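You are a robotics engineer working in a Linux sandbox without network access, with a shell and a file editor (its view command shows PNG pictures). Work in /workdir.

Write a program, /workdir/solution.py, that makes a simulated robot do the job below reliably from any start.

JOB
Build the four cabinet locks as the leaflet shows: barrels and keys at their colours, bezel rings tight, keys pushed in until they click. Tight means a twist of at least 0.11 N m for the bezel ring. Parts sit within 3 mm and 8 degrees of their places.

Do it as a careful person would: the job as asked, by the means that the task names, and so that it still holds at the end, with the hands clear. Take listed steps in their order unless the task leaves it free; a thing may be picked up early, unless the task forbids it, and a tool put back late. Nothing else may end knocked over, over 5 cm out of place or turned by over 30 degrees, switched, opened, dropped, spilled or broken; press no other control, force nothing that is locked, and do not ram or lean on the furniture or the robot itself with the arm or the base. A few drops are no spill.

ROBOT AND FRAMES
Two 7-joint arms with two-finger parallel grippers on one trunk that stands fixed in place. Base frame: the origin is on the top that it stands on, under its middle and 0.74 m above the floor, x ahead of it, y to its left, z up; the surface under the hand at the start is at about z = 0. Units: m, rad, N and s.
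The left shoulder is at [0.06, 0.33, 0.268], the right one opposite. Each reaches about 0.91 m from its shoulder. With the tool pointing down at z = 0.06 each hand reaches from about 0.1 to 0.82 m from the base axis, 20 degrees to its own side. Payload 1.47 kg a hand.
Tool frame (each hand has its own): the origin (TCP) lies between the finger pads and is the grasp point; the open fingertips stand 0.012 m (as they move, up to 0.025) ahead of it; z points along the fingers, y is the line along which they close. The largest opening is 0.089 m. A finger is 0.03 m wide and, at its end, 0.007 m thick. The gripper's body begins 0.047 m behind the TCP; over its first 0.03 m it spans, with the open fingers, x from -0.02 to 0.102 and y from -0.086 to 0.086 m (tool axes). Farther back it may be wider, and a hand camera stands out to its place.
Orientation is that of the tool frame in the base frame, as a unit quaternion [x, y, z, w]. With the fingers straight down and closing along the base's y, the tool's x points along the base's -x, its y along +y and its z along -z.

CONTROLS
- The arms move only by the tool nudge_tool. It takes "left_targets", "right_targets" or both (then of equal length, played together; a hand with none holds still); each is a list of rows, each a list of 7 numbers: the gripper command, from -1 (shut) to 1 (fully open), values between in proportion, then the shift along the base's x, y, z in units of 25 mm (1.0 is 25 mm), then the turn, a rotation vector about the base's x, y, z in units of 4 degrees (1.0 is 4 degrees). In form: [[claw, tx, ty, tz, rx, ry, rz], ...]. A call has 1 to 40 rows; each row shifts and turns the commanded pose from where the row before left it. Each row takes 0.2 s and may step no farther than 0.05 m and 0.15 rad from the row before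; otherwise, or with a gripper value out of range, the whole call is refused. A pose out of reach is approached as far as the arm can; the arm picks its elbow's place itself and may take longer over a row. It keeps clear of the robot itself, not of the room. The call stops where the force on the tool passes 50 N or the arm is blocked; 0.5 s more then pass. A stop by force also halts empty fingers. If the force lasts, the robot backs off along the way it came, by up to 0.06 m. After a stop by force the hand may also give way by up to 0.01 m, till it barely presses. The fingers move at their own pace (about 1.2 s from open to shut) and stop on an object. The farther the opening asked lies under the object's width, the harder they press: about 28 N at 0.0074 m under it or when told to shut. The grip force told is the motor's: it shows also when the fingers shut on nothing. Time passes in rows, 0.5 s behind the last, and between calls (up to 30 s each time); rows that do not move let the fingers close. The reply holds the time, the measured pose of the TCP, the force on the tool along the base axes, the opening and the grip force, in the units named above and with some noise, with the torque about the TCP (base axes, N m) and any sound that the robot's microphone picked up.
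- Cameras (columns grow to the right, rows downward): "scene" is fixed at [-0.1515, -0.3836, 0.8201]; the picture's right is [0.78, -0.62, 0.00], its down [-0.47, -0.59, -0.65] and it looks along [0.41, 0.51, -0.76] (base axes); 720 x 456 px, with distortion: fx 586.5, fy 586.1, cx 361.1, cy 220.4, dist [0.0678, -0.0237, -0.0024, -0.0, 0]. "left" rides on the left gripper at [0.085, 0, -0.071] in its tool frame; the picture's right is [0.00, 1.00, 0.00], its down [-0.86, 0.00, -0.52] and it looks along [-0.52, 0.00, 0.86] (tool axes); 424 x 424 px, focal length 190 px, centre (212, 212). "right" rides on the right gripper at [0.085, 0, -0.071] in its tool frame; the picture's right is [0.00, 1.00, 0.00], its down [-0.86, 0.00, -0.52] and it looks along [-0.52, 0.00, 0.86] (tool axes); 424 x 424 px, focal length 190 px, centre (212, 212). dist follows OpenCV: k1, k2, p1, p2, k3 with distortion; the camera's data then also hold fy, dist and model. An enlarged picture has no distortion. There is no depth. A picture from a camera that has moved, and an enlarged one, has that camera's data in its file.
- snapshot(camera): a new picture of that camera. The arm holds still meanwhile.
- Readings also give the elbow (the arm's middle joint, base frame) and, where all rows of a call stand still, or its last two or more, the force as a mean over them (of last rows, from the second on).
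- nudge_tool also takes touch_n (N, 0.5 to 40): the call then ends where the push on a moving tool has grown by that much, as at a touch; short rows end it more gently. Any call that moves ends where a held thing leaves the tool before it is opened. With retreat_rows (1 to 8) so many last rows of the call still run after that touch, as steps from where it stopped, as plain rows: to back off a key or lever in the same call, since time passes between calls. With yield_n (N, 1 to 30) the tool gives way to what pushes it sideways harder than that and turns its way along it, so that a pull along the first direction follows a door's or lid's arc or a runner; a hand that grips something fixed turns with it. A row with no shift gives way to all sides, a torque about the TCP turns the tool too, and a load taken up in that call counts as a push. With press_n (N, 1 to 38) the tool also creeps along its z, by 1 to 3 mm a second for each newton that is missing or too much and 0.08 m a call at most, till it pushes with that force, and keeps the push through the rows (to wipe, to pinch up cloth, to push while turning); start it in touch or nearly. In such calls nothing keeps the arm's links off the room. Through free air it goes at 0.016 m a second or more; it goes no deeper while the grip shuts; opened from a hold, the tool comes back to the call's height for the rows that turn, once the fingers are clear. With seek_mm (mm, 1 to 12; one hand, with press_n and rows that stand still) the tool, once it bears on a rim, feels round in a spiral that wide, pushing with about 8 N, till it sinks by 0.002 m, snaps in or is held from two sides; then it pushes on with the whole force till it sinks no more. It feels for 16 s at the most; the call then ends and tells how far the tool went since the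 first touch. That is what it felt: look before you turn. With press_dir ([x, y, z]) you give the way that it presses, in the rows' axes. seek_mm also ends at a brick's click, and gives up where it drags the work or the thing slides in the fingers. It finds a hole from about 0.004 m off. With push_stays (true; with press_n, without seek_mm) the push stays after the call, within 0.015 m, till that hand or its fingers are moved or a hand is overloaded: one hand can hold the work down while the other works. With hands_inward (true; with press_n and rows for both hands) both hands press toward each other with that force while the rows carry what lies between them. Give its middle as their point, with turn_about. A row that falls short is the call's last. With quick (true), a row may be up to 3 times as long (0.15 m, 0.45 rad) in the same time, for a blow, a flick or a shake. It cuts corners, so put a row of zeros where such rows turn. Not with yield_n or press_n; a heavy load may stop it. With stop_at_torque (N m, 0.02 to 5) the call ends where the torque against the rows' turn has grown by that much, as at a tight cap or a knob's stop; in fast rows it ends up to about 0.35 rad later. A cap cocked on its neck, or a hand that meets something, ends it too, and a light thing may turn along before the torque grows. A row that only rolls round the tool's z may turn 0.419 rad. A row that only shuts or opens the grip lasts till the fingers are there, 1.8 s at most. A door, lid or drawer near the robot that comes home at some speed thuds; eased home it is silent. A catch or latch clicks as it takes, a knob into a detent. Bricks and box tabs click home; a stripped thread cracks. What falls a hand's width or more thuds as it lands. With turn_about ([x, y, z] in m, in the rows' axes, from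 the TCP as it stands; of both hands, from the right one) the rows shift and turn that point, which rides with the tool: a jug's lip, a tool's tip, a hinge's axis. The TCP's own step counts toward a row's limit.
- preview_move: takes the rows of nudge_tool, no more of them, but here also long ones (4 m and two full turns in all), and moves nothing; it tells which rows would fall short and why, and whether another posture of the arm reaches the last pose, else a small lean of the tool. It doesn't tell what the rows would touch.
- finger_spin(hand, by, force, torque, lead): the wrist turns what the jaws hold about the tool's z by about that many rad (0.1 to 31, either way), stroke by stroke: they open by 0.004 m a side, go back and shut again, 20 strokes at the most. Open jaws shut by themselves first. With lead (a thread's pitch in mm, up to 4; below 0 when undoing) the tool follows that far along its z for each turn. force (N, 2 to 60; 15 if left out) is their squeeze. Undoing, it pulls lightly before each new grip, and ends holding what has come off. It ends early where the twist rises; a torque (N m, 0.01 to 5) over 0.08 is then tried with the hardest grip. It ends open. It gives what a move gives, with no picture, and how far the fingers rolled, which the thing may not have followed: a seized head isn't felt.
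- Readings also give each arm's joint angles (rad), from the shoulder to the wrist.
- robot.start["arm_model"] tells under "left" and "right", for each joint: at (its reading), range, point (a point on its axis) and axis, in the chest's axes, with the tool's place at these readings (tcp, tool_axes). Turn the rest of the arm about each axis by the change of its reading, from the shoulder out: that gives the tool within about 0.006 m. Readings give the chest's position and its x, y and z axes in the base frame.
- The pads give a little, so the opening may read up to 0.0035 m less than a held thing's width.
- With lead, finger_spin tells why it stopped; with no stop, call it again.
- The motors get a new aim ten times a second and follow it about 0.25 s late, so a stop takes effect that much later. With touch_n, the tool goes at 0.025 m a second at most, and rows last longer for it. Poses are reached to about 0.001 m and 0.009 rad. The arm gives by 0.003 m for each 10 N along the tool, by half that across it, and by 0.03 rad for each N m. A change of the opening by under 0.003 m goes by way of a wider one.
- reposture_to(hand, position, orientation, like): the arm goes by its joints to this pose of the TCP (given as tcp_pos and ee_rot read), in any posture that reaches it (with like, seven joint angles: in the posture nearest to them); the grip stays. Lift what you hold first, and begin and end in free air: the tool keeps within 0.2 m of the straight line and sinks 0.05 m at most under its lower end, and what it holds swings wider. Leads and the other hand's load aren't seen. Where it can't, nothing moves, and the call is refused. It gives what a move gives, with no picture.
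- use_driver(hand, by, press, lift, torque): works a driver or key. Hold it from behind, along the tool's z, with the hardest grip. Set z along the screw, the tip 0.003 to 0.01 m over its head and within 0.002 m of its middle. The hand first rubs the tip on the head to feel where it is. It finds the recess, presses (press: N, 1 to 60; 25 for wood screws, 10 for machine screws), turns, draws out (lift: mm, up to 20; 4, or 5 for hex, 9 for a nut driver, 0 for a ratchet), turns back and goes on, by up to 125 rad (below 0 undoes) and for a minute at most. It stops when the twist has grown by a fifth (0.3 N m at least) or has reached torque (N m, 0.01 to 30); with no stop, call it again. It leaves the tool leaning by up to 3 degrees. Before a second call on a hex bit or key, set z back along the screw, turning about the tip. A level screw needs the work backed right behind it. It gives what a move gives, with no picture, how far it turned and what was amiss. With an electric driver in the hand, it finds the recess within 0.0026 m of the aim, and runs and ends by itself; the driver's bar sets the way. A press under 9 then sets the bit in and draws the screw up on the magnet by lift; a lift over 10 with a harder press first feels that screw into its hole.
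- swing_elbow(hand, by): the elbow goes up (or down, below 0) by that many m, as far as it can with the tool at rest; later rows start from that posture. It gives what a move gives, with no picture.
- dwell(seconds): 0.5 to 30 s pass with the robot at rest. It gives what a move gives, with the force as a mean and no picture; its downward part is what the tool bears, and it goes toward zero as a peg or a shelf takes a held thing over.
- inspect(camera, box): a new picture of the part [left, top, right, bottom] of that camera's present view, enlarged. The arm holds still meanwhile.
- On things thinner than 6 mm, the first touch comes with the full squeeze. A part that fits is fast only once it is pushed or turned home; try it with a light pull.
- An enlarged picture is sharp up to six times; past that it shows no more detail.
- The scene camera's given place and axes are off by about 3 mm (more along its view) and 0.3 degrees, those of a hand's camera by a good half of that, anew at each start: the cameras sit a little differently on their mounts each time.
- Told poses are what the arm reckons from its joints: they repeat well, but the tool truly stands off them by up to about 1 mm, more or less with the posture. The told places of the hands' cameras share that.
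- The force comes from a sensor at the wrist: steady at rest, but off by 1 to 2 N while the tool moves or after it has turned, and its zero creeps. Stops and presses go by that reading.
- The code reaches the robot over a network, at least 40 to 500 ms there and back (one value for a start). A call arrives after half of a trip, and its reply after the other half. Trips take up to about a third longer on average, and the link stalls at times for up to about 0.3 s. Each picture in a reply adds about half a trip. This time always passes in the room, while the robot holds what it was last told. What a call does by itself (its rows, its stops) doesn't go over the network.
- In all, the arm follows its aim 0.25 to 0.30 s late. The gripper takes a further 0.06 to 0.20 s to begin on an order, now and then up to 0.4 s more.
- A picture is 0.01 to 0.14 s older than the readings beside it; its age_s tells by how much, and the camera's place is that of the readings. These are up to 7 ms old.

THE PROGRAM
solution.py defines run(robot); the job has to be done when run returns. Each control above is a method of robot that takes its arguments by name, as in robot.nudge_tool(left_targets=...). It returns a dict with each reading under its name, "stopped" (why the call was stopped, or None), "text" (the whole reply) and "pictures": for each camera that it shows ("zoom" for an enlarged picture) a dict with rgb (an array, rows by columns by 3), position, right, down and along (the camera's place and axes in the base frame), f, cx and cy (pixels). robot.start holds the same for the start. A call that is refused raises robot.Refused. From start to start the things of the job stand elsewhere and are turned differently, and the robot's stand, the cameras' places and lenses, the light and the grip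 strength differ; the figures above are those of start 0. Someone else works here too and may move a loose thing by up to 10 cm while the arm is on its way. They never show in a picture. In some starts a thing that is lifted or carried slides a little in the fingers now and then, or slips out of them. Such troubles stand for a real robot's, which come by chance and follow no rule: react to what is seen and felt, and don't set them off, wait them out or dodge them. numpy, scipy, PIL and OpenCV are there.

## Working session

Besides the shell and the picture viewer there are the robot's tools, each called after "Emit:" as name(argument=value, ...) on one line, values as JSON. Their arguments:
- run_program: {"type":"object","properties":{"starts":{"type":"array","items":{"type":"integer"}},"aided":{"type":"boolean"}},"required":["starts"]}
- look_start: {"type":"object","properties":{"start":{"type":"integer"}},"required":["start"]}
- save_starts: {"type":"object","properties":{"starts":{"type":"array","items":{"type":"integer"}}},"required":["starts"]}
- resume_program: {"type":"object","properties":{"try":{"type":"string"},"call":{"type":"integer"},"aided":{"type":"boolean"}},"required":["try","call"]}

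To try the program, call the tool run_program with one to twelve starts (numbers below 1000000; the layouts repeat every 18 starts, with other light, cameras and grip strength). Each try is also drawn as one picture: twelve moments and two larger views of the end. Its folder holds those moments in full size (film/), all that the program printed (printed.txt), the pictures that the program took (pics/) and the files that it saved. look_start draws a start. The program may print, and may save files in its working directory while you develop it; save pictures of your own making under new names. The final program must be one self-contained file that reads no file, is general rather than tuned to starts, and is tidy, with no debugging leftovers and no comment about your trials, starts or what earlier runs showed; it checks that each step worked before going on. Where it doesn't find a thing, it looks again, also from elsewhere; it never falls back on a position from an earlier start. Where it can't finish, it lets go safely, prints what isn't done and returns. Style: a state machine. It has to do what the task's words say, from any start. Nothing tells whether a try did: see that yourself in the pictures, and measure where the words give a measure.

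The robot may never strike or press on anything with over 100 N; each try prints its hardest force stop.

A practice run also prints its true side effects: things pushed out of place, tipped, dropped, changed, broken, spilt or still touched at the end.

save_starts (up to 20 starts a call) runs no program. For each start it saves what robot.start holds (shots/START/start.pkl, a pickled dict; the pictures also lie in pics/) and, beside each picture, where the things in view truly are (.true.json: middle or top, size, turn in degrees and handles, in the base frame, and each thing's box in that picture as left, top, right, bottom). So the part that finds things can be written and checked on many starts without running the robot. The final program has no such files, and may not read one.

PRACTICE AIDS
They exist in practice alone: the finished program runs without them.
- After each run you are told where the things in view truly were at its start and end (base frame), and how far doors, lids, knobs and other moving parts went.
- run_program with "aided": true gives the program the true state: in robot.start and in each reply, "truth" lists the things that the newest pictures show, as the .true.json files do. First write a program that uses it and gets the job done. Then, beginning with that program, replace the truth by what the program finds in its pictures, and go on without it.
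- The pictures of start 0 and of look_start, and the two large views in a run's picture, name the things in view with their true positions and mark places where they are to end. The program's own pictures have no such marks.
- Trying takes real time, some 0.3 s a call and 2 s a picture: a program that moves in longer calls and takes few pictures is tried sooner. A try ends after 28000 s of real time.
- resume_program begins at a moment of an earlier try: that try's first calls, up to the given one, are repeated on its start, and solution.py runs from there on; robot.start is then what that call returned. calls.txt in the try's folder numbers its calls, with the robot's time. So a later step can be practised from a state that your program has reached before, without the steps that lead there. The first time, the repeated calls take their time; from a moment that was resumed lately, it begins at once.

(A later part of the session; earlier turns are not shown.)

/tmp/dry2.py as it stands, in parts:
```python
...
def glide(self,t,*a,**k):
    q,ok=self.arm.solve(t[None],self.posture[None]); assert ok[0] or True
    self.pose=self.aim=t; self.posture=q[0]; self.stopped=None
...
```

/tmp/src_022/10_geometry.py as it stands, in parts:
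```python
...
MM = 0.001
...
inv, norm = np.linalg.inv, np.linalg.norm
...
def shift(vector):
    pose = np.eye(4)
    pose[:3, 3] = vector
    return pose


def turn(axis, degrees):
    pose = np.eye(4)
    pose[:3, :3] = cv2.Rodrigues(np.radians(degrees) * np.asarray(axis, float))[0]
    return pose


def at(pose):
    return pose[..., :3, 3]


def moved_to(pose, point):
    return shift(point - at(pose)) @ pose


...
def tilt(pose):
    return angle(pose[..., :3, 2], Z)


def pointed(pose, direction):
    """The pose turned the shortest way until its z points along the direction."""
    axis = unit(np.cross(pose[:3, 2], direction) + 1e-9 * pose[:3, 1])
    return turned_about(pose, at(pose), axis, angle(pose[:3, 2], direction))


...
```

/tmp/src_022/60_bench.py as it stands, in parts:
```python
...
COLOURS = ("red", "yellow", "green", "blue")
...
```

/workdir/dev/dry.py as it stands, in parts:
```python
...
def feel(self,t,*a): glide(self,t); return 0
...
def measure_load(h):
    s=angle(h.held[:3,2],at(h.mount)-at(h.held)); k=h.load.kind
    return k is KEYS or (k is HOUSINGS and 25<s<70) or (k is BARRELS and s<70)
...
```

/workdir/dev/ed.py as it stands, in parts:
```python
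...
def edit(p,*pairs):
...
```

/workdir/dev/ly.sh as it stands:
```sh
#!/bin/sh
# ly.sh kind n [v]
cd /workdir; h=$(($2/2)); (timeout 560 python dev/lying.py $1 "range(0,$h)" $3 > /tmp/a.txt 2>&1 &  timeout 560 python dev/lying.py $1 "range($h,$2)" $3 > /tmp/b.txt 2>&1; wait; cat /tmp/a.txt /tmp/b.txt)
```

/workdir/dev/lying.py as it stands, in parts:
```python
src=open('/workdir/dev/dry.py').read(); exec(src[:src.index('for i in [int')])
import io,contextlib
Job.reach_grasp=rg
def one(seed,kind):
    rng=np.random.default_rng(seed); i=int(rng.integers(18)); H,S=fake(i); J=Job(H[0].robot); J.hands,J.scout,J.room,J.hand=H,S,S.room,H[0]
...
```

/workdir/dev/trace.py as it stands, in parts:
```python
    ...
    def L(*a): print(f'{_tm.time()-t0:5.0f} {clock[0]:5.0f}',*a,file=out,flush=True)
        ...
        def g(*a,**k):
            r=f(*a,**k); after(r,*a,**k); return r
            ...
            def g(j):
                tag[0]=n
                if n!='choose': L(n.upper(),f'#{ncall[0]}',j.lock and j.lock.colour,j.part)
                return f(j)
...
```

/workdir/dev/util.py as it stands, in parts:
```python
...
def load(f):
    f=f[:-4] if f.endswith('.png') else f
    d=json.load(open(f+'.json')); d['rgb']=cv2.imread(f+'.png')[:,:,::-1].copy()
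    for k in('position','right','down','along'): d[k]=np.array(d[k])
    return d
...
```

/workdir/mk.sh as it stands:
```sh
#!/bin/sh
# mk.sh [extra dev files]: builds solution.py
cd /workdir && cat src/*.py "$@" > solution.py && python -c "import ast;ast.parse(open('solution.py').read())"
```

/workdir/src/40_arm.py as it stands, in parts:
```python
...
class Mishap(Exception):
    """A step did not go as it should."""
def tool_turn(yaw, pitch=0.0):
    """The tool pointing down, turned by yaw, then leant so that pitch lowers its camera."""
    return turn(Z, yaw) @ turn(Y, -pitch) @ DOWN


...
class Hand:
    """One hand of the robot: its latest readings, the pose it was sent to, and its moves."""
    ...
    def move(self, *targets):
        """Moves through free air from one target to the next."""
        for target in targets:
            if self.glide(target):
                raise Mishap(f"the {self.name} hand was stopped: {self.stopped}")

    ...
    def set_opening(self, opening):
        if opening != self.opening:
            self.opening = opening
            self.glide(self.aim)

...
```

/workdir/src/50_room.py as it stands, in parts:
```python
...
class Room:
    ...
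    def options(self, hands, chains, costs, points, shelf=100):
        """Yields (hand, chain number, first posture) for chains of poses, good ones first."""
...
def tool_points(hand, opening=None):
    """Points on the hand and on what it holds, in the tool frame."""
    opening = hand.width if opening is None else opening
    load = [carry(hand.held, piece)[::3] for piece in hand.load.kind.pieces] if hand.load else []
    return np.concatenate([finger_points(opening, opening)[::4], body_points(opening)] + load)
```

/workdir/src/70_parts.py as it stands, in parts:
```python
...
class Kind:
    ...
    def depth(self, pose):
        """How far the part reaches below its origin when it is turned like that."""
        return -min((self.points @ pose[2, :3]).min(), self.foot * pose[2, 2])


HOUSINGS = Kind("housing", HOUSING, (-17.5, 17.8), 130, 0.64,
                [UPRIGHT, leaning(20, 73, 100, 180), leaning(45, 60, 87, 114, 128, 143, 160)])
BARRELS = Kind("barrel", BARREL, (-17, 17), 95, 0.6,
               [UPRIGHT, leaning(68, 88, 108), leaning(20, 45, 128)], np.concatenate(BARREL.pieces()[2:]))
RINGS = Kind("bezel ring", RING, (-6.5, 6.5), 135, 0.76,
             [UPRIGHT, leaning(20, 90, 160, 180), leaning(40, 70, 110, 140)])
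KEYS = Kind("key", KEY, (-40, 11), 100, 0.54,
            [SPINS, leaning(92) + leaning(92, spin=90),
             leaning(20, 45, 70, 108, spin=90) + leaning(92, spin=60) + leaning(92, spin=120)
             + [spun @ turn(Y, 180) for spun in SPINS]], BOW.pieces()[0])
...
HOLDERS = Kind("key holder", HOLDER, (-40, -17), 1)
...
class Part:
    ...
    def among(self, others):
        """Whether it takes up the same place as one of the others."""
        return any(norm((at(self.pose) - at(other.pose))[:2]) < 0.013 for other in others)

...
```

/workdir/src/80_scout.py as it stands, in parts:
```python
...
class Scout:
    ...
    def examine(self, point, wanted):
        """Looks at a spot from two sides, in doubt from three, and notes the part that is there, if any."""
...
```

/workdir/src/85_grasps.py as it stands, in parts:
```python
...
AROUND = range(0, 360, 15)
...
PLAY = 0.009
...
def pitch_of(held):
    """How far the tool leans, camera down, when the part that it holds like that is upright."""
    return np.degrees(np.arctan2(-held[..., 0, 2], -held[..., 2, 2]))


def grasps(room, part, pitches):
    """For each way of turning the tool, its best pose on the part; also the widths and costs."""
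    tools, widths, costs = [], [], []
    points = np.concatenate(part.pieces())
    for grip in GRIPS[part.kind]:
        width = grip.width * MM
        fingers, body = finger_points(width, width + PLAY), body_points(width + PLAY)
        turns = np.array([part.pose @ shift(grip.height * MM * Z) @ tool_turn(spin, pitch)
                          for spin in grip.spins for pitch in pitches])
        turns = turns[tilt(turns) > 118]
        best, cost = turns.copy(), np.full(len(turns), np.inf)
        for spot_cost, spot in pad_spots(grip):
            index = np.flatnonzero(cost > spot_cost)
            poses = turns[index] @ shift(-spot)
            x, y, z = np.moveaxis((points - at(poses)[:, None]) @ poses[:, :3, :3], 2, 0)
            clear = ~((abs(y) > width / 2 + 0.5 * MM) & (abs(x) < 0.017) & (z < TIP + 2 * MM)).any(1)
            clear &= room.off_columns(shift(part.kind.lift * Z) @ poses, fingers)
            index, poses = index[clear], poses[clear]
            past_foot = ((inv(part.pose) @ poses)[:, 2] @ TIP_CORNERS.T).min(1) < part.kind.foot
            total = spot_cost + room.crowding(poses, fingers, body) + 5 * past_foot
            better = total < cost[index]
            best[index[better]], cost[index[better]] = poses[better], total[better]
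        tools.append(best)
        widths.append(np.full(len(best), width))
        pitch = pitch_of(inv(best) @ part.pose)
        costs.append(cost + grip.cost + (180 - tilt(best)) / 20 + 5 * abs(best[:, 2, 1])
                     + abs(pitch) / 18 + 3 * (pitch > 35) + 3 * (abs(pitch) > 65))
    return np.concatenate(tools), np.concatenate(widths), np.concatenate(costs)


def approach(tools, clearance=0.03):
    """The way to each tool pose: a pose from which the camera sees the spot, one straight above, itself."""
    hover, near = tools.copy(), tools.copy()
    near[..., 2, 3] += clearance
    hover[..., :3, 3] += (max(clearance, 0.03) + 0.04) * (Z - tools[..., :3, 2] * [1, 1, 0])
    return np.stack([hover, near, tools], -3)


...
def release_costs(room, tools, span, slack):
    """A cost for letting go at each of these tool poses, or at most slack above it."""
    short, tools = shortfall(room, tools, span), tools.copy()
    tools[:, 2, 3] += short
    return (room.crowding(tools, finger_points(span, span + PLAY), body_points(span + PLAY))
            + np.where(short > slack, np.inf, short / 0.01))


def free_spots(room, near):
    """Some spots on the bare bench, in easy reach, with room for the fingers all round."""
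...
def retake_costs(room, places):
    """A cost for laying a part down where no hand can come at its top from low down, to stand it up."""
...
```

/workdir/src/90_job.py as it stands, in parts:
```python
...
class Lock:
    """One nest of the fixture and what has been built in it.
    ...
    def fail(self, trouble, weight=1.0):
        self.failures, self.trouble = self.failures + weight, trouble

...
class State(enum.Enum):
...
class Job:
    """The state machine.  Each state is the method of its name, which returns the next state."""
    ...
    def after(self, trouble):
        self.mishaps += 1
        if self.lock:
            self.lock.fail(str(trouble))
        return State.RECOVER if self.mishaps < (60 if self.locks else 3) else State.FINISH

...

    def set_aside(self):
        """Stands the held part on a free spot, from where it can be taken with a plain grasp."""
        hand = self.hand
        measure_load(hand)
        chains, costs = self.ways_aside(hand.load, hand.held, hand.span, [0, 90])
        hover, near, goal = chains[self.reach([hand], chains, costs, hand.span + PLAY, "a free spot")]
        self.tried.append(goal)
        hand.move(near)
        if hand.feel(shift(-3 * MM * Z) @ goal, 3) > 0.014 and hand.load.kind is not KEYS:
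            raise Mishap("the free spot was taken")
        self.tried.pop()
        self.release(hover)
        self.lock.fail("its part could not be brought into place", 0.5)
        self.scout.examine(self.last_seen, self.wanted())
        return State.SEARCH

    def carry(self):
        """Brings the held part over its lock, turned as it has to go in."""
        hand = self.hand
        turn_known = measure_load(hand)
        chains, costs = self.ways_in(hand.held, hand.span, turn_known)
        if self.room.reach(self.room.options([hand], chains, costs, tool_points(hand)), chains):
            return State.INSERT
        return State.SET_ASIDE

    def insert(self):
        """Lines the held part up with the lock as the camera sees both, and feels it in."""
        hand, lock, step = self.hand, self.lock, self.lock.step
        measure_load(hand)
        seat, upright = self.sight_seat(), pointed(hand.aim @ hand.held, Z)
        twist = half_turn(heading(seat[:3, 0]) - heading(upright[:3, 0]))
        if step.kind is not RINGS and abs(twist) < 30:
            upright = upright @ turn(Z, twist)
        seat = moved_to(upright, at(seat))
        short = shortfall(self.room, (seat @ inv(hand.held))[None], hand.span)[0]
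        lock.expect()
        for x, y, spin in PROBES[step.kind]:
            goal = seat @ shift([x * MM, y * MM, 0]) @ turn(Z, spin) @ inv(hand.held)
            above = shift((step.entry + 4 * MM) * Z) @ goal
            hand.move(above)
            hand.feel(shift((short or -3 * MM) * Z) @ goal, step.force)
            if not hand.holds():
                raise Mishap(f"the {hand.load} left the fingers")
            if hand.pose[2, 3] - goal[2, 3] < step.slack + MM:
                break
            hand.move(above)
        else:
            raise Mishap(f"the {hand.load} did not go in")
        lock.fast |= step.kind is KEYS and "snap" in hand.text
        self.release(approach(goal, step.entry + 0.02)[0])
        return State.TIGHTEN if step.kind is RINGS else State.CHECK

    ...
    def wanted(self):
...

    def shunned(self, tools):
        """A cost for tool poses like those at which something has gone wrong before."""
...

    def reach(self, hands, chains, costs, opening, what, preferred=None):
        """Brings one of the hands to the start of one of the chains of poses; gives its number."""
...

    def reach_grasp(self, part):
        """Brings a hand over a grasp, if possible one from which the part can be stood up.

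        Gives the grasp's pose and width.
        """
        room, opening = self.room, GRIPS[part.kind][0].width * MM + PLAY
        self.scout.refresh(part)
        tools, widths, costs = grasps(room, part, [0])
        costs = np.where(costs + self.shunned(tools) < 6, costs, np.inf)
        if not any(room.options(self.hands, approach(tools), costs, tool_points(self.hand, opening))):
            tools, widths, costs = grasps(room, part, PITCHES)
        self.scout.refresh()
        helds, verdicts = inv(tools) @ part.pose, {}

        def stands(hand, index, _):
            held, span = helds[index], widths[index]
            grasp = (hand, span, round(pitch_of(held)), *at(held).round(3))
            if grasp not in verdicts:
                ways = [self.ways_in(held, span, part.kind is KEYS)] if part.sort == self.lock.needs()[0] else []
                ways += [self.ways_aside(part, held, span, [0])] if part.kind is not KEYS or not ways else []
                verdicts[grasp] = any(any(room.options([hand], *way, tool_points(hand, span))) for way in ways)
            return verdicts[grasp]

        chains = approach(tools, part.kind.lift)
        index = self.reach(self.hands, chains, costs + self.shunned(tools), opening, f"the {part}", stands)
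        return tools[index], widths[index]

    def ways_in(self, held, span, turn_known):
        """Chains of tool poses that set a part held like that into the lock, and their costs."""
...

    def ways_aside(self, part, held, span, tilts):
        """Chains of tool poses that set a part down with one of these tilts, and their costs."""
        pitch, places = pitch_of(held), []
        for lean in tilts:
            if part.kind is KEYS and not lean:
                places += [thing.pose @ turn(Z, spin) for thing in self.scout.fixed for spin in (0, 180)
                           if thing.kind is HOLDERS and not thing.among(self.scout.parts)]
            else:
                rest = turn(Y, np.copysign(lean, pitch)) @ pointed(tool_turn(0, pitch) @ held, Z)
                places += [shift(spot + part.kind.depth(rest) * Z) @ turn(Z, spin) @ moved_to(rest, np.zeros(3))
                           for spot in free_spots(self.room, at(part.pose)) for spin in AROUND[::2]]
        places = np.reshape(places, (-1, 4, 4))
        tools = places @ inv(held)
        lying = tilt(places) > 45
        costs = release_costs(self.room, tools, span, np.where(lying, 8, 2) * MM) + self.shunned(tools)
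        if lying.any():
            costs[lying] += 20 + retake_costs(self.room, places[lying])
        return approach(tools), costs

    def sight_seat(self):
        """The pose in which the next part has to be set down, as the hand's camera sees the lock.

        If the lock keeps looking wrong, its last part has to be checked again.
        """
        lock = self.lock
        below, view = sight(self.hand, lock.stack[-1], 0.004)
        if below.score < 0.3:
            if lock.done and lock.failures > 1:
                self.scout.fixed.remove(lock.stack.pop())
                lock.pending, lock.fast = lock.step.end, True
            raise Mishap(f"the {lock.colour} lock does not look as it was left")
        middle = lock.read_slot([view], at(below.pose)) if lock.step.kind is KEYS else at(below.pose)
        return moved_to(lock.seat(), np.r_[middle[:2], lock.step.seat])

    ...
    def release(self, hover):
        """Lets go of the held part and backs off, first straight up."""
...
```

```bash
cd /workdir && python - <<'E'
import sys; sys.path.insert(0,'/workdir/dev'); from ed import edit
edit('85',("+ 3 * (abs(pitch) > 65))","+ 3 * (abs(pitch) > 65) + 9 * (abs(pitch) > 125))"))
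edit('90',("hand.span, [0, 90])","hand.span, [0, 90, 180])"),("costs[lying] += 20 + retake","costs[lying] += tilt(places[lying]) / 4 + retake"))
s=open('dev/lying.py').read()
s=s.replace("Job.reach_grasp=rg\n","if 'g' not in sys.argv[3:]: Job.reach_grasp=rg\n")
open('dev/lying.py','w').write(s)
E
(timeout 300 python dev/lying.py h "[52]" g | head -5 & timeout 300 python dev/lying.py b "[45]" g | head -5; wait); dev/ly.sh r 12 g | cut -c1-150
```

```text
    green barrel [ 427. -150.    7.] tilt 88 left tooltilt 13 pitch -75 [-4.2  0.  23.8] 0.014400000000000001 1.1s
    green barrel [ 410. -140.    7.] tilt 90 left tooltilt 15 pitch -75 [-4.2  0.  23.8] 0.014400000000000001 1.2s
    green barrel [ 410. -140.    7.] tilt 90 left tooltilt 15 pitch -75 [-4.2  0.  23.8] 0.014400000000000001 1.2s
    green barrel [ 410. -140.    7.] tilt 90 left tooltilt 15 pitch -75 [-4.2  0.  23.8] 0.014400000000000001 1.2s
    green barrel [ 410. -140.    7.] tilt 90 left tooltilt 15 pitch -75 [-4.2  0.  23.8] 0.014400000000000001 1.1s
    housing [407. 261.  22.] tilt 100 left tooltilt 5 pitch -105 [-21.5   0.   12.9] 0.021 2.5s
    housing [430.  80.  14.] tilt 90 left tooltilt 15 pitch -75 [-21.5  -0.   22.6] 0.021 1.2s
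    housing [370. 120.  14.] tilt 90 left tooltilt 15 pitch -75 [-21.5   0.   22.6] 0.021 1.2s
    housing [370. 120.  14.] tilt 90 left tooltilt 15 pitch -75 [-21.5   0.   22.6] 0.021 1.1s
    housing [370. 120.  14.] tilt 90 left tooltilt 15 pitch -75 [-21.5   0.   22.6] 0.021 1.1s
    bezel ring [425. 324.   7.] tilt 180 left tooltilt 60 pitch 120 [-13.9  -0.   19.3] 0.0286 1.9s
    bezel ring [370. 120.  14.] tilt 90 left tooltilt 30 pitch -60 [-9.9  0.  24.2] 0.0286 1.1s
0 L15 green [425 324] h6 A90[370 120] OK
    bezel ring [283. 308.  15.] tilt 180 right tooltilt 60 pitch 120 [-13.9   0.   19.2] 0.0286 2.1s
    bezel ring [390. -20.  14.] tilt 90 left tooltilt 15 pitch -75 [-10.3   0.   18.2] 0.0286 1.3s
1 L8 green [283 308] h-18 A90[390 -20] OK
    bezel ring [193. 193.  15.] tilt 180 right tooltilt 60 pitch 120 [-13.9   0.   19.3] 0.0286 1.9s
    bezel ring [390. -20.  14.] tilt 90 left tooltilt 30 pitch -60 [-9.9 -0.  24.3] 0.0286 1.2s
2 L15 yellow [193 193] h33 A90[390 -20] OK
    bezel ring [63. 79.  7.] tilt 180 left tooltilt 60 pitch 120 [-13.9  -0.   19.2] 0.0286 1.7s
    bezel ring [430. -20.  14.] tilt 90 right tooltilt 30 pitch -60 [-9.9  0.  24.3] 0.0286 1.4s
3 L14 red [63 79] h-150 A90[430 -20] OK
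    bezel ring [505. 374.   7.] tilt 180 left tooltilt 60 pitch 120 [-13.9   0.   19.2] 0.0286 2.1s
    bezel ring [370. 160.  14.] tilt 90 left tooltilt 60 pitch 30 [-7.8  0.  18.9] 0.0286 1.8s
4 L13 blue [505 374] h29 A90[370 160] OK
    bezel ring [382. 242.  15.] tilt 180 right tooltilt 60 pitch 120 [-13.9  -0.   19.3] 0.0286 2.6s
    bezel ring [370. 100.  14.] tilt 90 left tooltilt 33 pitch -60 [ 6.1 -0.  22.2] 0.0286 1.6s
5 L12 blue [382 242] h-37 A90[370 100] OK
bezel ring 6 of 6 steps 1.0
    bezel ring [249. 331.  15.] tilt 180 right tooltilt 60 pitch 120 [-13.9   0.   19.2] 0.0286 2.0s
    bezel ring [390. -20.  14.] tilt 90 left tooltilt 15 pitch -75 [-10.3   0.   18.2] 0.0286 1.3s
6 L8 green [249 331] h119 A90[390 -20] OK
    bezel ring [343. 305.  15.] tilt 180 right tooltilt 60 pitch 120 [-13.9   0.   19.2] 0.0286 2.3s
    bezel ring [430.   0.  14.] tilt 90 left tooltilt 15 pitch -75 [-10.3   0.   18.2] 0.0286 1.4s
7 L17 green [343 305] h81 A90[430   0] OK
    bezel ring [348. 198.  15.] tilt 180 right tooltilt 60 pitch 120 [-13.9  -0.   19.3] 0.0286 2.6s
    bezel ring [370. 100.  14.] tilt 90 left tooltilt 33 pitch -60 [ 6.1  0.  22.2] 0.0286 1.6s
8 L12 yellow [348 198] h-76 A90[370 100] OK
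    bezel ring [458. -43.   7.] tilt 180 left tooltilt 60 pitch 120 [-13.9  -0.   19.2] 0.0286 2.2s
    bezel ring [370.  40.  14.] tilt 90 right tooltilt 30 pitch -60 [ 2.1  0.  19.3] 0.0286 1.3s
9 L7 blue [458 -43] h-80 A90[370  40] OK
    bezel ring [486. 289.   7.] tilt 180 left tooltilt 60 pitch 120 [-13.9   0.   19.2] 0.0286 2.1s
    bezel ring [370. 160.  14.] tilt 90 left tooltilt 60 pitch 30 [-7.7 -0.  18.9] 0.0286 1.8s
10 L13 blue [486 289] h54 A90[370 160] OK
    bezel ring [113. 177.   7.] tilt 180 right tooltilt 60 pitch 120 [-13.9  -0.   19.3] 0.0286 1.9s
    bezel ring [390. -40.  14.] tilt 90 left tooltilt 15 pitch -75 [-10.3   0.   18.2] 0.0286 1.3s
11 L2 red [113 177] h10 A90[390 -40] OK
bezel ring 6 of 6 steps 1.0Exception ignored on flushing sys.stdout:
BrokenPipeError: [Errno 32] Broken pipe
Exception ignored on flushing sys.stdout:
BrokenPipeError: [Errno 32] Broken pipe
```

```bash
cd /workdir && python - <<'E'
import sys; sys.path.insert(0,'/workdir/dev'); from ed import edit
s=open('src/90_job.py').read()
a=s.index('    def set_aside(self):'); b=s.index('    def insert(self):')
s=s[:a]+'''    def set_aside(self):
        """Stands the held part on a free spot, else lays it there, so that it can be taken with a better grasp."""
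        hand = self.hand
        measure_load(hand)
        for lean in (0, 90, 180):
            chain = self.bring(*self.ways_aside(hand.load, hand.held, hand.span, lean))
            if chain is not None:
                break
        else:
            raise Mishap(f"the {hand.load} cannot be brought to a free spot")
        hover, near, goal = chain
        self.tried.append(goal)
        hand.move(near)
        if hand.feel(shift(-3 * MM * Z) @ goal, 3) > 0.014 and hand.load.kind is not KEYS:
            raise Mishap("the free spot was taken")
        if not lean:
            self.tried.pop()
        self.release(hover)
        self.lock.fail("its part could not be brought into place", 0.5)
        self.scout.examine(self.last_seen, self.wanted())
        return State.SEARCH

    def carry(self):
        """Brings the held part over its lock, turned as it has to go in."""
        hand = self.hand
        turn_known = measure_load(hand)
        return State.SET_ASIDE if self.bring(*self.ways_in(hand.held, hand.span, turn_known)) is None else State.INSERT

'''+s[b:]
a=s.index('    def ways_aside(self'); b=s.index('    def sight_seat(self):')
s=s[:a]+'''    def ways_aside(self, part, held, span, lean=0):
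        """Chains of tool poses that set a part down, leaning that far, and their costs."""
        room, pitch = self.room, pitch_of(held)
        if part.kind is KEYS and not lean:
            places = [thing.pose @ turn(Z, spin) for thing in self.scout.fixed for spin in (0, 180)
                      if thing.kind is HOLDERS and not thing.among(self.scout.parts)]
        else:
            rest = turn(Y, np.copysign(lean, pitch)) @ pointed(tool_turn(0, pitch) @ held, Z)
            places = [shift(spot + part.kind.depth(rest) * Z) @ turn(Z, spin) @ moved_to(rest, np.zeros(3))
                      for spot in free_spots(room, at(part.pose)) for spin in AROUND[::2]]
        tools = np.reshape(places, (-1, 4, 4)) @ inv(held)
        costs = release_costs(room, tools, span, (8 if lean else 2) * MM) + self.shunned(tools)
        return approach(tools), costs + (retake_costs(room, places) if lean and places else 0)

'''+s[b:]
s=s.replace("self.ways_aside(part, held, span, [0])","self.ways_aside(part, held, span)")
s=s.replace('''    def reach_grasp(self, part):''','''    def bring(self, chains, costs):
        """Takes the hand with its load to the start of one of the chains of poses; gives that chain, or None."""
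        hand, room = self.hand, self.room
        reached = room.reach(room.options([hand], chains, costs, tool_points(hand, hand.span + PLAY)), chains)
        return reached and chains[reached[1]]

    def reach_grasp(self, part):''').replace("*way, tool_points(hand, span))) for way in ways)","*way, points)) for way in ways)").replace("""                ways = [self.ways_in(held, span, part.kind is KEYS)]""","""                points = tool_points(hand, span + PLAY)
                ways = [self.ways_in(held, span, part.kind is KEYS)]""")
open('src/90_job.py','w').write(s)
E
(timeout 300 python dev/lying.py h "[52]" v & timeout 300 python dev/lying.py b "[45]" v; wait); (timeout 500 python dev/dry.py 0 1 2 3 4 5 6 7 8 > /tmp/a.txt 2>&1 & timeout 500 python dev/dry.py 9 10 11 12 13 14 15 16 17 > /tmp/b.txt 2>&1; wait; cat /tmp/a.txt /tmp/b.txt | cut -c1-130)
```

```text
52 L17 green [407 261] h2 A90[430  80] OK
housing 1 of 1 steps 1.0
45 L16 green [ 427 -150] h-68 A90[ 410 -140] OK
barrel 1 of 1 steps 1.0
0
    housing [ 98. 161.  17.] tilt 0 left tooltilt 15 pitch 15 [ 4.1  0.  30.5] 0.021 1.3s
    aside blue barrel [370. -20.  17.]
    bezel ring [216. 306.  15.] tilt 0 left tooltilt 15 pitch 15 [ 1.2  0.  24.3] 0.0286 1.8s
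   [4, 4, 4, 4] 44 moves [np.int64(0)] cramped 12s
1
    bezel ring [233. 332.   7.] tilt 0 left tooltilt 15 pitch 15 [ 1.2  0.  24.3] 0.0286 1.8s
   [4, 4, 4, 4] 42 moves [np.int64(0)] cramped 10s
2
    housing [327.   1.  14.] tilt 99 right tooltilt 24 pitch -75 [ 1.4  0.  19.6] 0.028 1.6s
    aside housing [ 430. -140.   17.]
    bezel ring [ 65. 134.   7.] tilt 0 left tooltilt 8 pitch 8 [ 0.6  0.  23. ] 0.0286 2.1s
    green key [ 195. -216.   48.] tilt 0 left tooltilt 8 pitch 8 [ 1.   0.  17.9] 0.006200000000000001 0.5s
   [4, 4, 4, 4] 46 moves [np.int64(1)] cramped 17s
3
   [4, 4, 4, 4] 42 moves [np.int64(1)] cramped 9s
4
    housing [113. 147.  17.] tilt 0 left tooltilt 8 pitch 8 [ 2.2  0.  30.8] 0.021 1.3s
    green barrel [ 465. -230.    7.] tilt 86 left tooltilt 19 pitch -105 [-24.2   0.   16.2] 0.014400000000000001 1.6s
    aside green barrel [ 370. -100.    7.]
    green barrel [ 370. -100.    7.] tilt 90 right tooltilt 30 pitch -60 [-2.7 -0.  29.4] 0.014400000000000001 1.2s
    aside green barrel [ 430. -100.   17.]
   [4, 4, 4, 4] 48 moves [np.int64(2)] cramped 16s
5
    aside blue barrel [370. -80.  17.]
    housing [107. 195.  17.] tilt 0 right tooltilt 15 pitch 15 [ 4.1  0.  30.5] 0.021 1.2s
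    bezel ring [250. 241.  15.] tilt 0 left tooltilt 8 pitch 8 [ 0.6  0.  23. ] 0.0286 1.8s
   [4, 4, 4, 4] 50 moves [np.int64(2)] cramped 11s
6
    housing [ 98. 204.  17.] tilt 0 right tooltilt 22 pitch 22 [ 6.   0.  31.8] 0.021 1.3s
    aside blue barrel [ 370. -160.   17.]
   [4, 4, 4, 4] 47 moves [np.int64(2)] cramped 10s
7
    housing [ 76. -71.  17.] tilt 0 left tooltilt 8 pitch 8 [ 2.2 -0.  30.8] 0.021 2.4s
    yellow barrel [ 245. -330.   25.] tilt 0 left tooltilt 0 pitch 0 [-6.   0.  29.7] 0.014400000000000001 0.4s
    bezel ring [209. 199.  12.] tilt 19 right tooltilt 3 pitch 22 [ 1.7  0.  24.2] 0.0286 1.8s
    green key [ 245. -366.   48.] tilt 0 right tooltilt 8 pitch 8 [ 1.   0.  17.9] 0.006200000000000001 0.5s
   [4, 4, 4, 4] 41 moves [np.int64(2)] cramped 13s
8
    yellow barrel [98. 46. 17.] tilt 0 right tooltilt 15 pitch 15 [ 3.8  0.  29.2] 0.014400000000000001 2.0s
    bezel ring [226. 237.  15.] tilt 0 left tooltilt 8 pitch 8 [ 0.6  0.  23. ] 0.0286 1.6s
    bezel ring [254. 296.  15.] tilt 0 left tooltilt 8 pitch 8 [ 0.6  0.  23. ] 0.0286 1.6s
    bezel ring [139. 388.   7.] tilt 0 left tooltilt 30 pitch 30 [ 2.3  0.  27.7] 0.0286 1.7s
    green key [ 195. -216.   48.] tilt 0 left tooltilt 8 pitch 8 [ 1.   0.  17.9] 0.006200000000000001 0.4s
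   [4, 4, 4, 4] 42 moves [np.int64(3)] cramped 14s
9
    housing [262.  90.  16.] tilt 73 right tooltilt 43 pitch 30 [-2.   0.  32.4] 0.021 1.5s
    aside housing [ 410. -140.   17.]
    bezel ring [157. 225.   7.] tilt 0 right tooltilt 8 pitch 8 [ 0.6  0.  23. ] 0.0286 1.9s
    bezel ring [264. 315.   7.] tilt 0 left tooltilt 8 pitch 8 [ 0.6  0.  23. ] 0.0286 1.9s
   [4, 4, 4, 4] 51 moves [np.int64(1)] cramped 18s
10
    housing [125. 244.  17.] tilt 0 right tooltilt 22 pitch 22 [ 6.   0.  31.8] 0.021 1.8s
    green barrel [ 559. -254.   17.] tilt 0 right tooltilt 8 pitch 8 [ 2.   0.  29.6] 0.014400000000000001 1.6s
    bezel ring [180. 255.   7.] tilt 0 right tooltilt 8 pitch 8 [ 0.6  0.  23. ] 0.0286 2.3s
   [4, 4, 4, 4] 50 moves [np.int64(2)] cramped 13s
11
    bezel ring [235. 295.  15.] tilt 0 left tooltilt 15 pitch 15 [ 1.2  0.  24.3] 0.0286 1.8s
   [4, 4, 4, 4] 44 moves [np.int64(2)] cramped 11s
12
    housing [78. 15. 17.] tilt 0 left tooltilt 30 pitch 30 [-0.7 -0.  15.7] 0.028 2.7s
    aside housing [210. -60.  17.]
    housing [ 77. 217.  17.] tilt 0 left tooltilt 22 pitch 22 [ 6.  -0.  31.8] 0.021 1.6s
    blue barrel [ 317. -153.    8.] tilt 84 right tooltilt 39 pitch 45 [-3.1 -0.  27.4] 0.014400000000000001 1.1s
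   [4, 4, 4, 4] 46 moves [np.int64(2)] cramped 16s
13
    aside blue barrel [370. -20.  17.]
    bezel ring [ 61. 215.   7.] tilt 0 left tooltilt 30 pitch 30 [ 8.3  0.  23.9] 0.0286 2.0s
   [4, 4, 4, 4] 46 moves [np.int64(2)] cramped 11s
14
    blue barrel [ 175. -239.   17.] tilt 0 left tooltilt 15 pitch 15 [ 3.8  0.  29.2] 0.014400000000000001 1.6s
    bezel ring [164. 231.   7.] tilt 0 right tooltilt 8 pitch 8 [ 0.6  0.  23. ] 0.0286 2.1s
    bezel ring [267. 284.   7.] tilt 0 left tooltilt 8 pitch 8 [ 0.6  0.  23. ] 0.0286 1.8s
    green key [ 245. -366.   48.] tilt 0 right tooltilt 8 pitch 8 [ 1.   0.  17.9] 0.006200000000000001 0.5s
   [4, 4, 4, 4] 48 moves [np.int64(4)] cramped 13s
15
    housing [ 21. 224.  17.] tilt 0 left tooltilt 30 pitch 30 [ 8.   0.  32.4] 0.021 1.7s
    yellow barrel [  83. -217.   17.] tilt 0 right tooltilt 22 pitch 22 [ 5.5  0.  28.6] 0.014400000000000001 1.9s
    green key [ 195. -266.   48.] tilt 0 right tooltilt 15 pitch 15 [ 1.8  0.  17.8] 0.006200000000000001 0.4s
   [4, 4, 4, 4] 44 moves [np.int64(6)] cramped 12s
16
    housing [222. 241.  26.] tilt 0 right tooltilt 8 pitch -8 [-2.2  0.  30.8] 0.021 1.2s
    aside blue barrel [ 210. -100.   17.]
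    bezel ring [121. 193.   7.] tilt 0 right tooltilt 15 pitch 15 [ 1.2  0.  24.3] 0.0286 1.8s
   [4, 4, 4, 4] 50 moves [np.int64(6)] cramped 12s
17
    bezel ring [123. 261.   7.] tilt 0 right tooltilt 22 pitch 22 [-4.3  0.  28. ] 0.0286 1.8s
   [4, 4, 4, 4] 42 moves [np.int64(6)] cramped 10s
```

```bash
cd /workdir && cat dev/x5.py dev/trials.py; for d in 011_start57 012_start55 021_start92 022_start111; do echo == $d; grep -B5 -A9 -m1 -E "MISHAP.*(left the tool|no longer in)" runs/$d/trace.txt | cut -c1-140; done
```

```text
MAXMIS=25
def EXPERIMENT(job,L):
    """practice only: lets parts fall while they are carried"""
    G=globals(); rng=np.random.default_rng(int(abs(job.robot.start['pictures']['scene']['position'][1])*1e6)); done=set()
    plan={(k,c):rng.choice(['carry','insert'],p=[.7,.3]) for k,n in zip((HOUSINGS,BARRELS,RINGS,KEYS),G.get('DROPS',(1,2,1,2))) for c in rng.choice(list(COLOURS),n,False)}
    def mk(n):
        f=getattr(job,n)
        def g():
            key=(job.lock.step.kind,job.lock.colour)
            if plan.get(key)==n and key not in done:
                done.add(key); h=job.hand; h.set_opening(h.width+.012); h.set_opening(0); L('DROPPED',h.load,n)
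            return f()
        setattr(job,n,g)
    mk('carry'); mk('insert')
    ph=Hand.photo; seen=[]
    def photo(h,*a):
        v=ph(h,*a)
        for t in LAST['r'].get('truth') or []:
            k=(t['name'],np.round(t['centre'],2).tolist())
            if t.get('tilt',0)>8 and 'leaflet' not in t['name'] and k not in seen: seen.append(k); L('  TRUE',t['name'],t['centre'],t['tilt'],t['yaw'])
        return v
    Hand.photo=photo
import re,sys,glob,collections
ok=collections.Counter()
for d in sorted(glob.glob(f'/workdir/runs/{sys.argv[1]}*')):
    cur=None
    for l in open(d+'/trace.txt'):
        t,b=l[6:12].strip(),l[12:].strip()
        if b.startswith('DROPPED'): cur=[d[-8:].split('t')[-1],t,b[8:]]
        elif cur is None: continue
        elif b.startswith('TRUE'): m=re.search(r'\[(.*)\] (\S+)',b); cur.append('T'+str([round(1000*x) for x in eval(m[1])]).replace(' ','')+m[2])
        elif b.startswith('note'): m=re.search(r'#\d+ (.*) \[.*tilt (\S+) yaw \S+ (\S+)',b); cur.append(f'n{float(m[2]):.0f}/{m[3][1:]}'+('' if m[1]==cur[2] else f'({m[1]})'))
        elif b.startswith('MISHAP') and 'no longer' not in b: cur.append('!'+re.sub('the |no hand can ','',b[7:])[:22])
        elif b.startswith('SET_ASIDE'): cur.append('A')
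        elif b.startswith(('READY','GAVEUP','END')):
            good=b.startswith('READY') and b.split()[-1].isdigit() and int(b.split()[-1])<7; ok[cur[2].split()[-1],good]+=1
            if not good or any(x[0]=='!' for x in cur): print(' '.join(cur)[:230],'=>',b.split()[0],b.split()[-1])
            cur=None
print(ok)
== 011_start57
  616   511   sight #326 nest [0.5, -0.1, -0.0] 0.02
  616   511 MISHAP the yellow lock does not look as it was left
  616   511 RECOVER #326 yellow housing
  619   514   ! 327 nudge_tool stopped in row 2 (left hand): the held thing left the tool; the commanded pose is now the measured one 
  619   514 CARRY #327 yellow housing
  619   514 MISHAP the housing is no longer in the fingers
  619   514 RECOVER #327 yellow housing
  623   517   examined #330 [295.2, 75.3, 20.0]
  623   517 SEARCH #330 yellow housing
  623   517 PICK #330 green housing
  628   521   grasp left [396.1, 59.3, 44.5] tilt 180.0 yaw -108.4 held [0.0, 0.0, 27.0] tilt 180.0 yaw 15.0 q [0.76, 0.04, -0.08, 2.34, 0.0
  630   523   sight #333 housing [-0.2, 0.2, 0.0] 0.80
  633   527   feel #335 left -0.6 off [0.2, -0.3] F [-0.1, 0.1, -0.4] w 29.9
  634   528   shut 20.9 F [-0.4, 0.1, 0.0]
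  638   530 CARRY #338 green housing
== 012_start55
  570   379   grasp left [463.4, 128.8, 44.5] tilt 180.0 yaw -62.5 held [-0.0, 0.0, 27.0] tilt 180.0 yaw 45.0 q [0.46, 0.1, -0.0, 2.27, 0.01
  572   380   sight #197 housing [0.1, -0.3, 0.0] 0.81
  574   384   feel #199 left -1.1 off [0.0, -0.2] F [0.3, 0.1, -0.1] w 30.0
  576   385   shut 21.2 F [0.6, 0.3, 0.1]
  577   387   ! 202 nudge_tool stopped in row 2 (left hand): the held thing left the tool; the commanded pose is now the measured one 
  577   387 MISHAP the left hand was stopped: stopped in row 2 (left hand): the held thing left the tool; the commanded pose is now the meas
  577   387 RECOVER #202 blue housing
  586   396   note #208 housing [461.3, 128.2, 17.5] tilt 0.0 yaw -97.0 0.81
  586   396   examined #208 [465.7, 127.3, 20.0]
  586   396 SEARCH #208 blue housing
  586   396 PICK #208 blue housing
  588   398   grasp left [461.3, 128.2, 44.5] tilt 180.0 yaw 53.0 held [-0.0, 0.0, 27.0] tilt 180.0 yaw 150.0 q [0.53, 0.1, -0.06, 2.28, 0.0
  590   399   sight #211 housing [0.2, -0.3, -0.0] 0.86
  593   403   feel #213 left -0.5 off [0.0, 0.1] F [-0.2, 0.0, 0.1] w 30.0
  594   404   shut 21.2 F [-0.1, 0.0, 0.5]
== 021_start92
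  400   318   grasp right [334.9, 1.3, 32.0] tilt 154.4 yaw -2.6 held [1.4, -0.0, 19.6] tilt 105.0 yaw -0.0 q [0.68, 0.35, -0.0, 1.96, 0.31,
  403   320   sight #182 housing [-0.2, -0.2, -0.0] 0.82
  406   324   feel #184 left -0.1 off [-0.1, 0.1] F [-0.3, -0.2, 0.0] w 36.7
  409   326   shut 26.7 F [-0.3, 0.0, 0.3]
  412   328   ! 187 nudge_tool stopped in row 3 (right hand): the held thing left the tool; the commanded pose is now the measured one 
  412   328 MISHAP the right hand was stopped: stopped in row 3 (right hand): the held thing left the tool; the commanded pose is now the me
  412   328 RECOVER #187 red housing
  429   343   note #196 housing [321.6, 6.2, 14.4] tilt 76.1 yaw -2.7 0.74
  429   343   examined #196 [330.7, 2.4, 20.0]
  429   343 SEARCH #196 red housing
  429   343 PICK #196 red housing
  435   348   grasp right [347.0, 5.0, 31.0] tilt 163.9 yaw -2.7 held [-19.9, 0.0, 23.0] tilt 120.0 yaw -0.0 q [0.72, 0.26, 0.02, 2.08, 0.23
  438   350   sight #200 housing [-0.7, 0.4, 0.0] 0.74
  441   353   feel #202 left -0.0 off [0.2, -0.3] F [0.2, 0.0, 0.3] w 30.0
  443   355   shut 20.8 F [0.2, 0.1, 0.4]
== 022_start111
  452   374   grasp left [150.3, 93.7, 44.5] tilt 180.0 yaw -178.6 held [-0.0, -0.0, 27.0] tilt 180.0 yaw -75.0 q [1.21, -0.62, -0.0, 2.93, 
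  455   377   sight #239 housing [-0.1, -0.1, -0.0] 0.77
  458   381   feel #241 left -0.6 off [0.0, 0.1] F [-0.1, 0.0, 0.0] w 30.0
  459   382   shut 20.7 F [-0.2, 0.0, 0.6]
  462   385   ! 244 nudge_tool stopped in row 2 (left hand): the held thing left the tool; the commanded pose is now the measured one 
  462   385 MISHAP the left hand was stopped: stopped in row 2 (left hand): the held thing left the tool; the commanded pose is now the meas
  462   385 RECOVER #244 green housing
  472   394   examined #250 [150.0, 94.3, 20.0]
  472   394 SEARCH #250 green housing
  517   428   note #265 housing [155.0, 130.9, 13.7] tilt 100.1 yaw -85.1 0.54
  517   428   examined #265 [154.8, 130.9, 12.2]
  517   428 PICK #265 green housing
  532   442   grasp right [153.3, 151.1, 28.4] tilt 175.1 yaw 94.9 held [-21.5, 0.0, 12.9] tilt 75.0 yaw -180.0 q [1.31, 0.19, 0.06, 2.24, 0
  534   443   sight #269 housing [0.4, -0.5, -0.0] 0.65
  538   448   feel #271 left -0.6 off [0.2, 0.5] F [0.0, 0.2, 0.1] w 30.0
```

```bash
cd /workdir && cat dev/x4.py; cat dev/sum.sh; python - <<'E'
import sys; sys.path.insert(0,'/workdir/dev'); from ed import edit
edit('90',("""    def after(self, trouble):
        self.mishaps += 1
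""","""    def after(self, trouble):
        \"\"\"Counts a mishap, a hard knock many times over; gives the state that follows it.\"\"\"
        self.mishaps += 20 if "passed its limit" in str(trouble) else 1
"""))
E
```

```text
def EXPERIMENT(job,L):
    ch=job.choose
    def choose():
        job.locks[:]=job.locks[:2]; return ch()
    job.choose=choose
    ns=Lock.note_skew
    Lock.note_skew=lambda s,p:ns(s,p@turn(Z,dict(red=75,yellow=-40)[s.colour]) if s.step.kind is BARRELS else p)
#!/bin/bash
# short summary of traces of a run
for d in /workdir/runs/$1*; do echo "== $(basename $d) layout $(( ${d##*start} % 18 )) refused $(grep -c REFUSED $d/trace.txt) aside $(grep -c SET_ASIDE $d/trace.txt)"; grep -E "MISHAP|END|[a-z]Error|heard: [^s]" $d/trace.txt | grep -v "too many" | cut -c7-170 | sed 's/stopped in row [0-9]* ([a-z]* hand): //; s/; the commanded.*//' | uniq -f1 -c | cut -c6-130 | head -${2:-14}; grep -v CRASH $d/printed.txt; done
```

```bash
cd /workdir && cat > dev/x7.py <<'E'
MAXMIS=59
def EXPERIMENT(job,L):
    """practice only: parts fall just after their lift; one barrel is left turned"""
    G=globals(); rng=np.random.default_rng(int(abs(job.robot.start['pictures']['scene']['position'][1])*1e6)); done=set()
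    plan={(k,c) for k,n in zip((HOUSINGS,BARRELS,RINGS,KEYS),G.get('DROPS',(4,1,2,2))) for c in rng.choice(list(COLOURS),n,False)}
    f=job.carry
    def carry_():
        key=(job.lock.step.kind,job.lock.colour); h=job.hand
        if key in plan and key not in done:
            done.add(key); h.glide(shift(np.r_[rng.normal(0,.005,2),rng.uniform(-.03,.0)])@h.aim@turn(X,rng.normal(0,8))); h.set_opening(h.width+.012); h.set_opening(0); L('DROPPED',h.load)
        return f()
    job.carry=carry_; g=job.insert
    def insert():
        L('READY',job.hand.load,0); return g()
    job.insert=insert
    ns=Lock.note_skew; sk={rng.choice(list(COLOURS)):rng.choice([-40,25,75])} if G.get('SKEW',1) else {}; L('skew',sk)
    Lock.note_skew=lambda s,p:ns(s,p@turn(Z,sk.get(s.colour,0)) if s.step.kind is BARRELS else p)
    ph=Hand.photo; seen=[]
    def photo(h,*a):
        v=ph(h,*a)
        for t in LAST['r'].get('truth') or []:
            k=(t['name'],np.round(t['centre'],2).tolist())
            if t.get('tilt',0)>8 and 'leaflet' not in t['name'] and t['centre'][2]<.045 and k not in seen: seen.append(k); L('  TRUE',t['centre'],t['tilt'],t['name'])
        return v
    Hand.photo=photo
E
./mk.sh dev/trace.py dev/x7.py
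```

```text
(no output)
```

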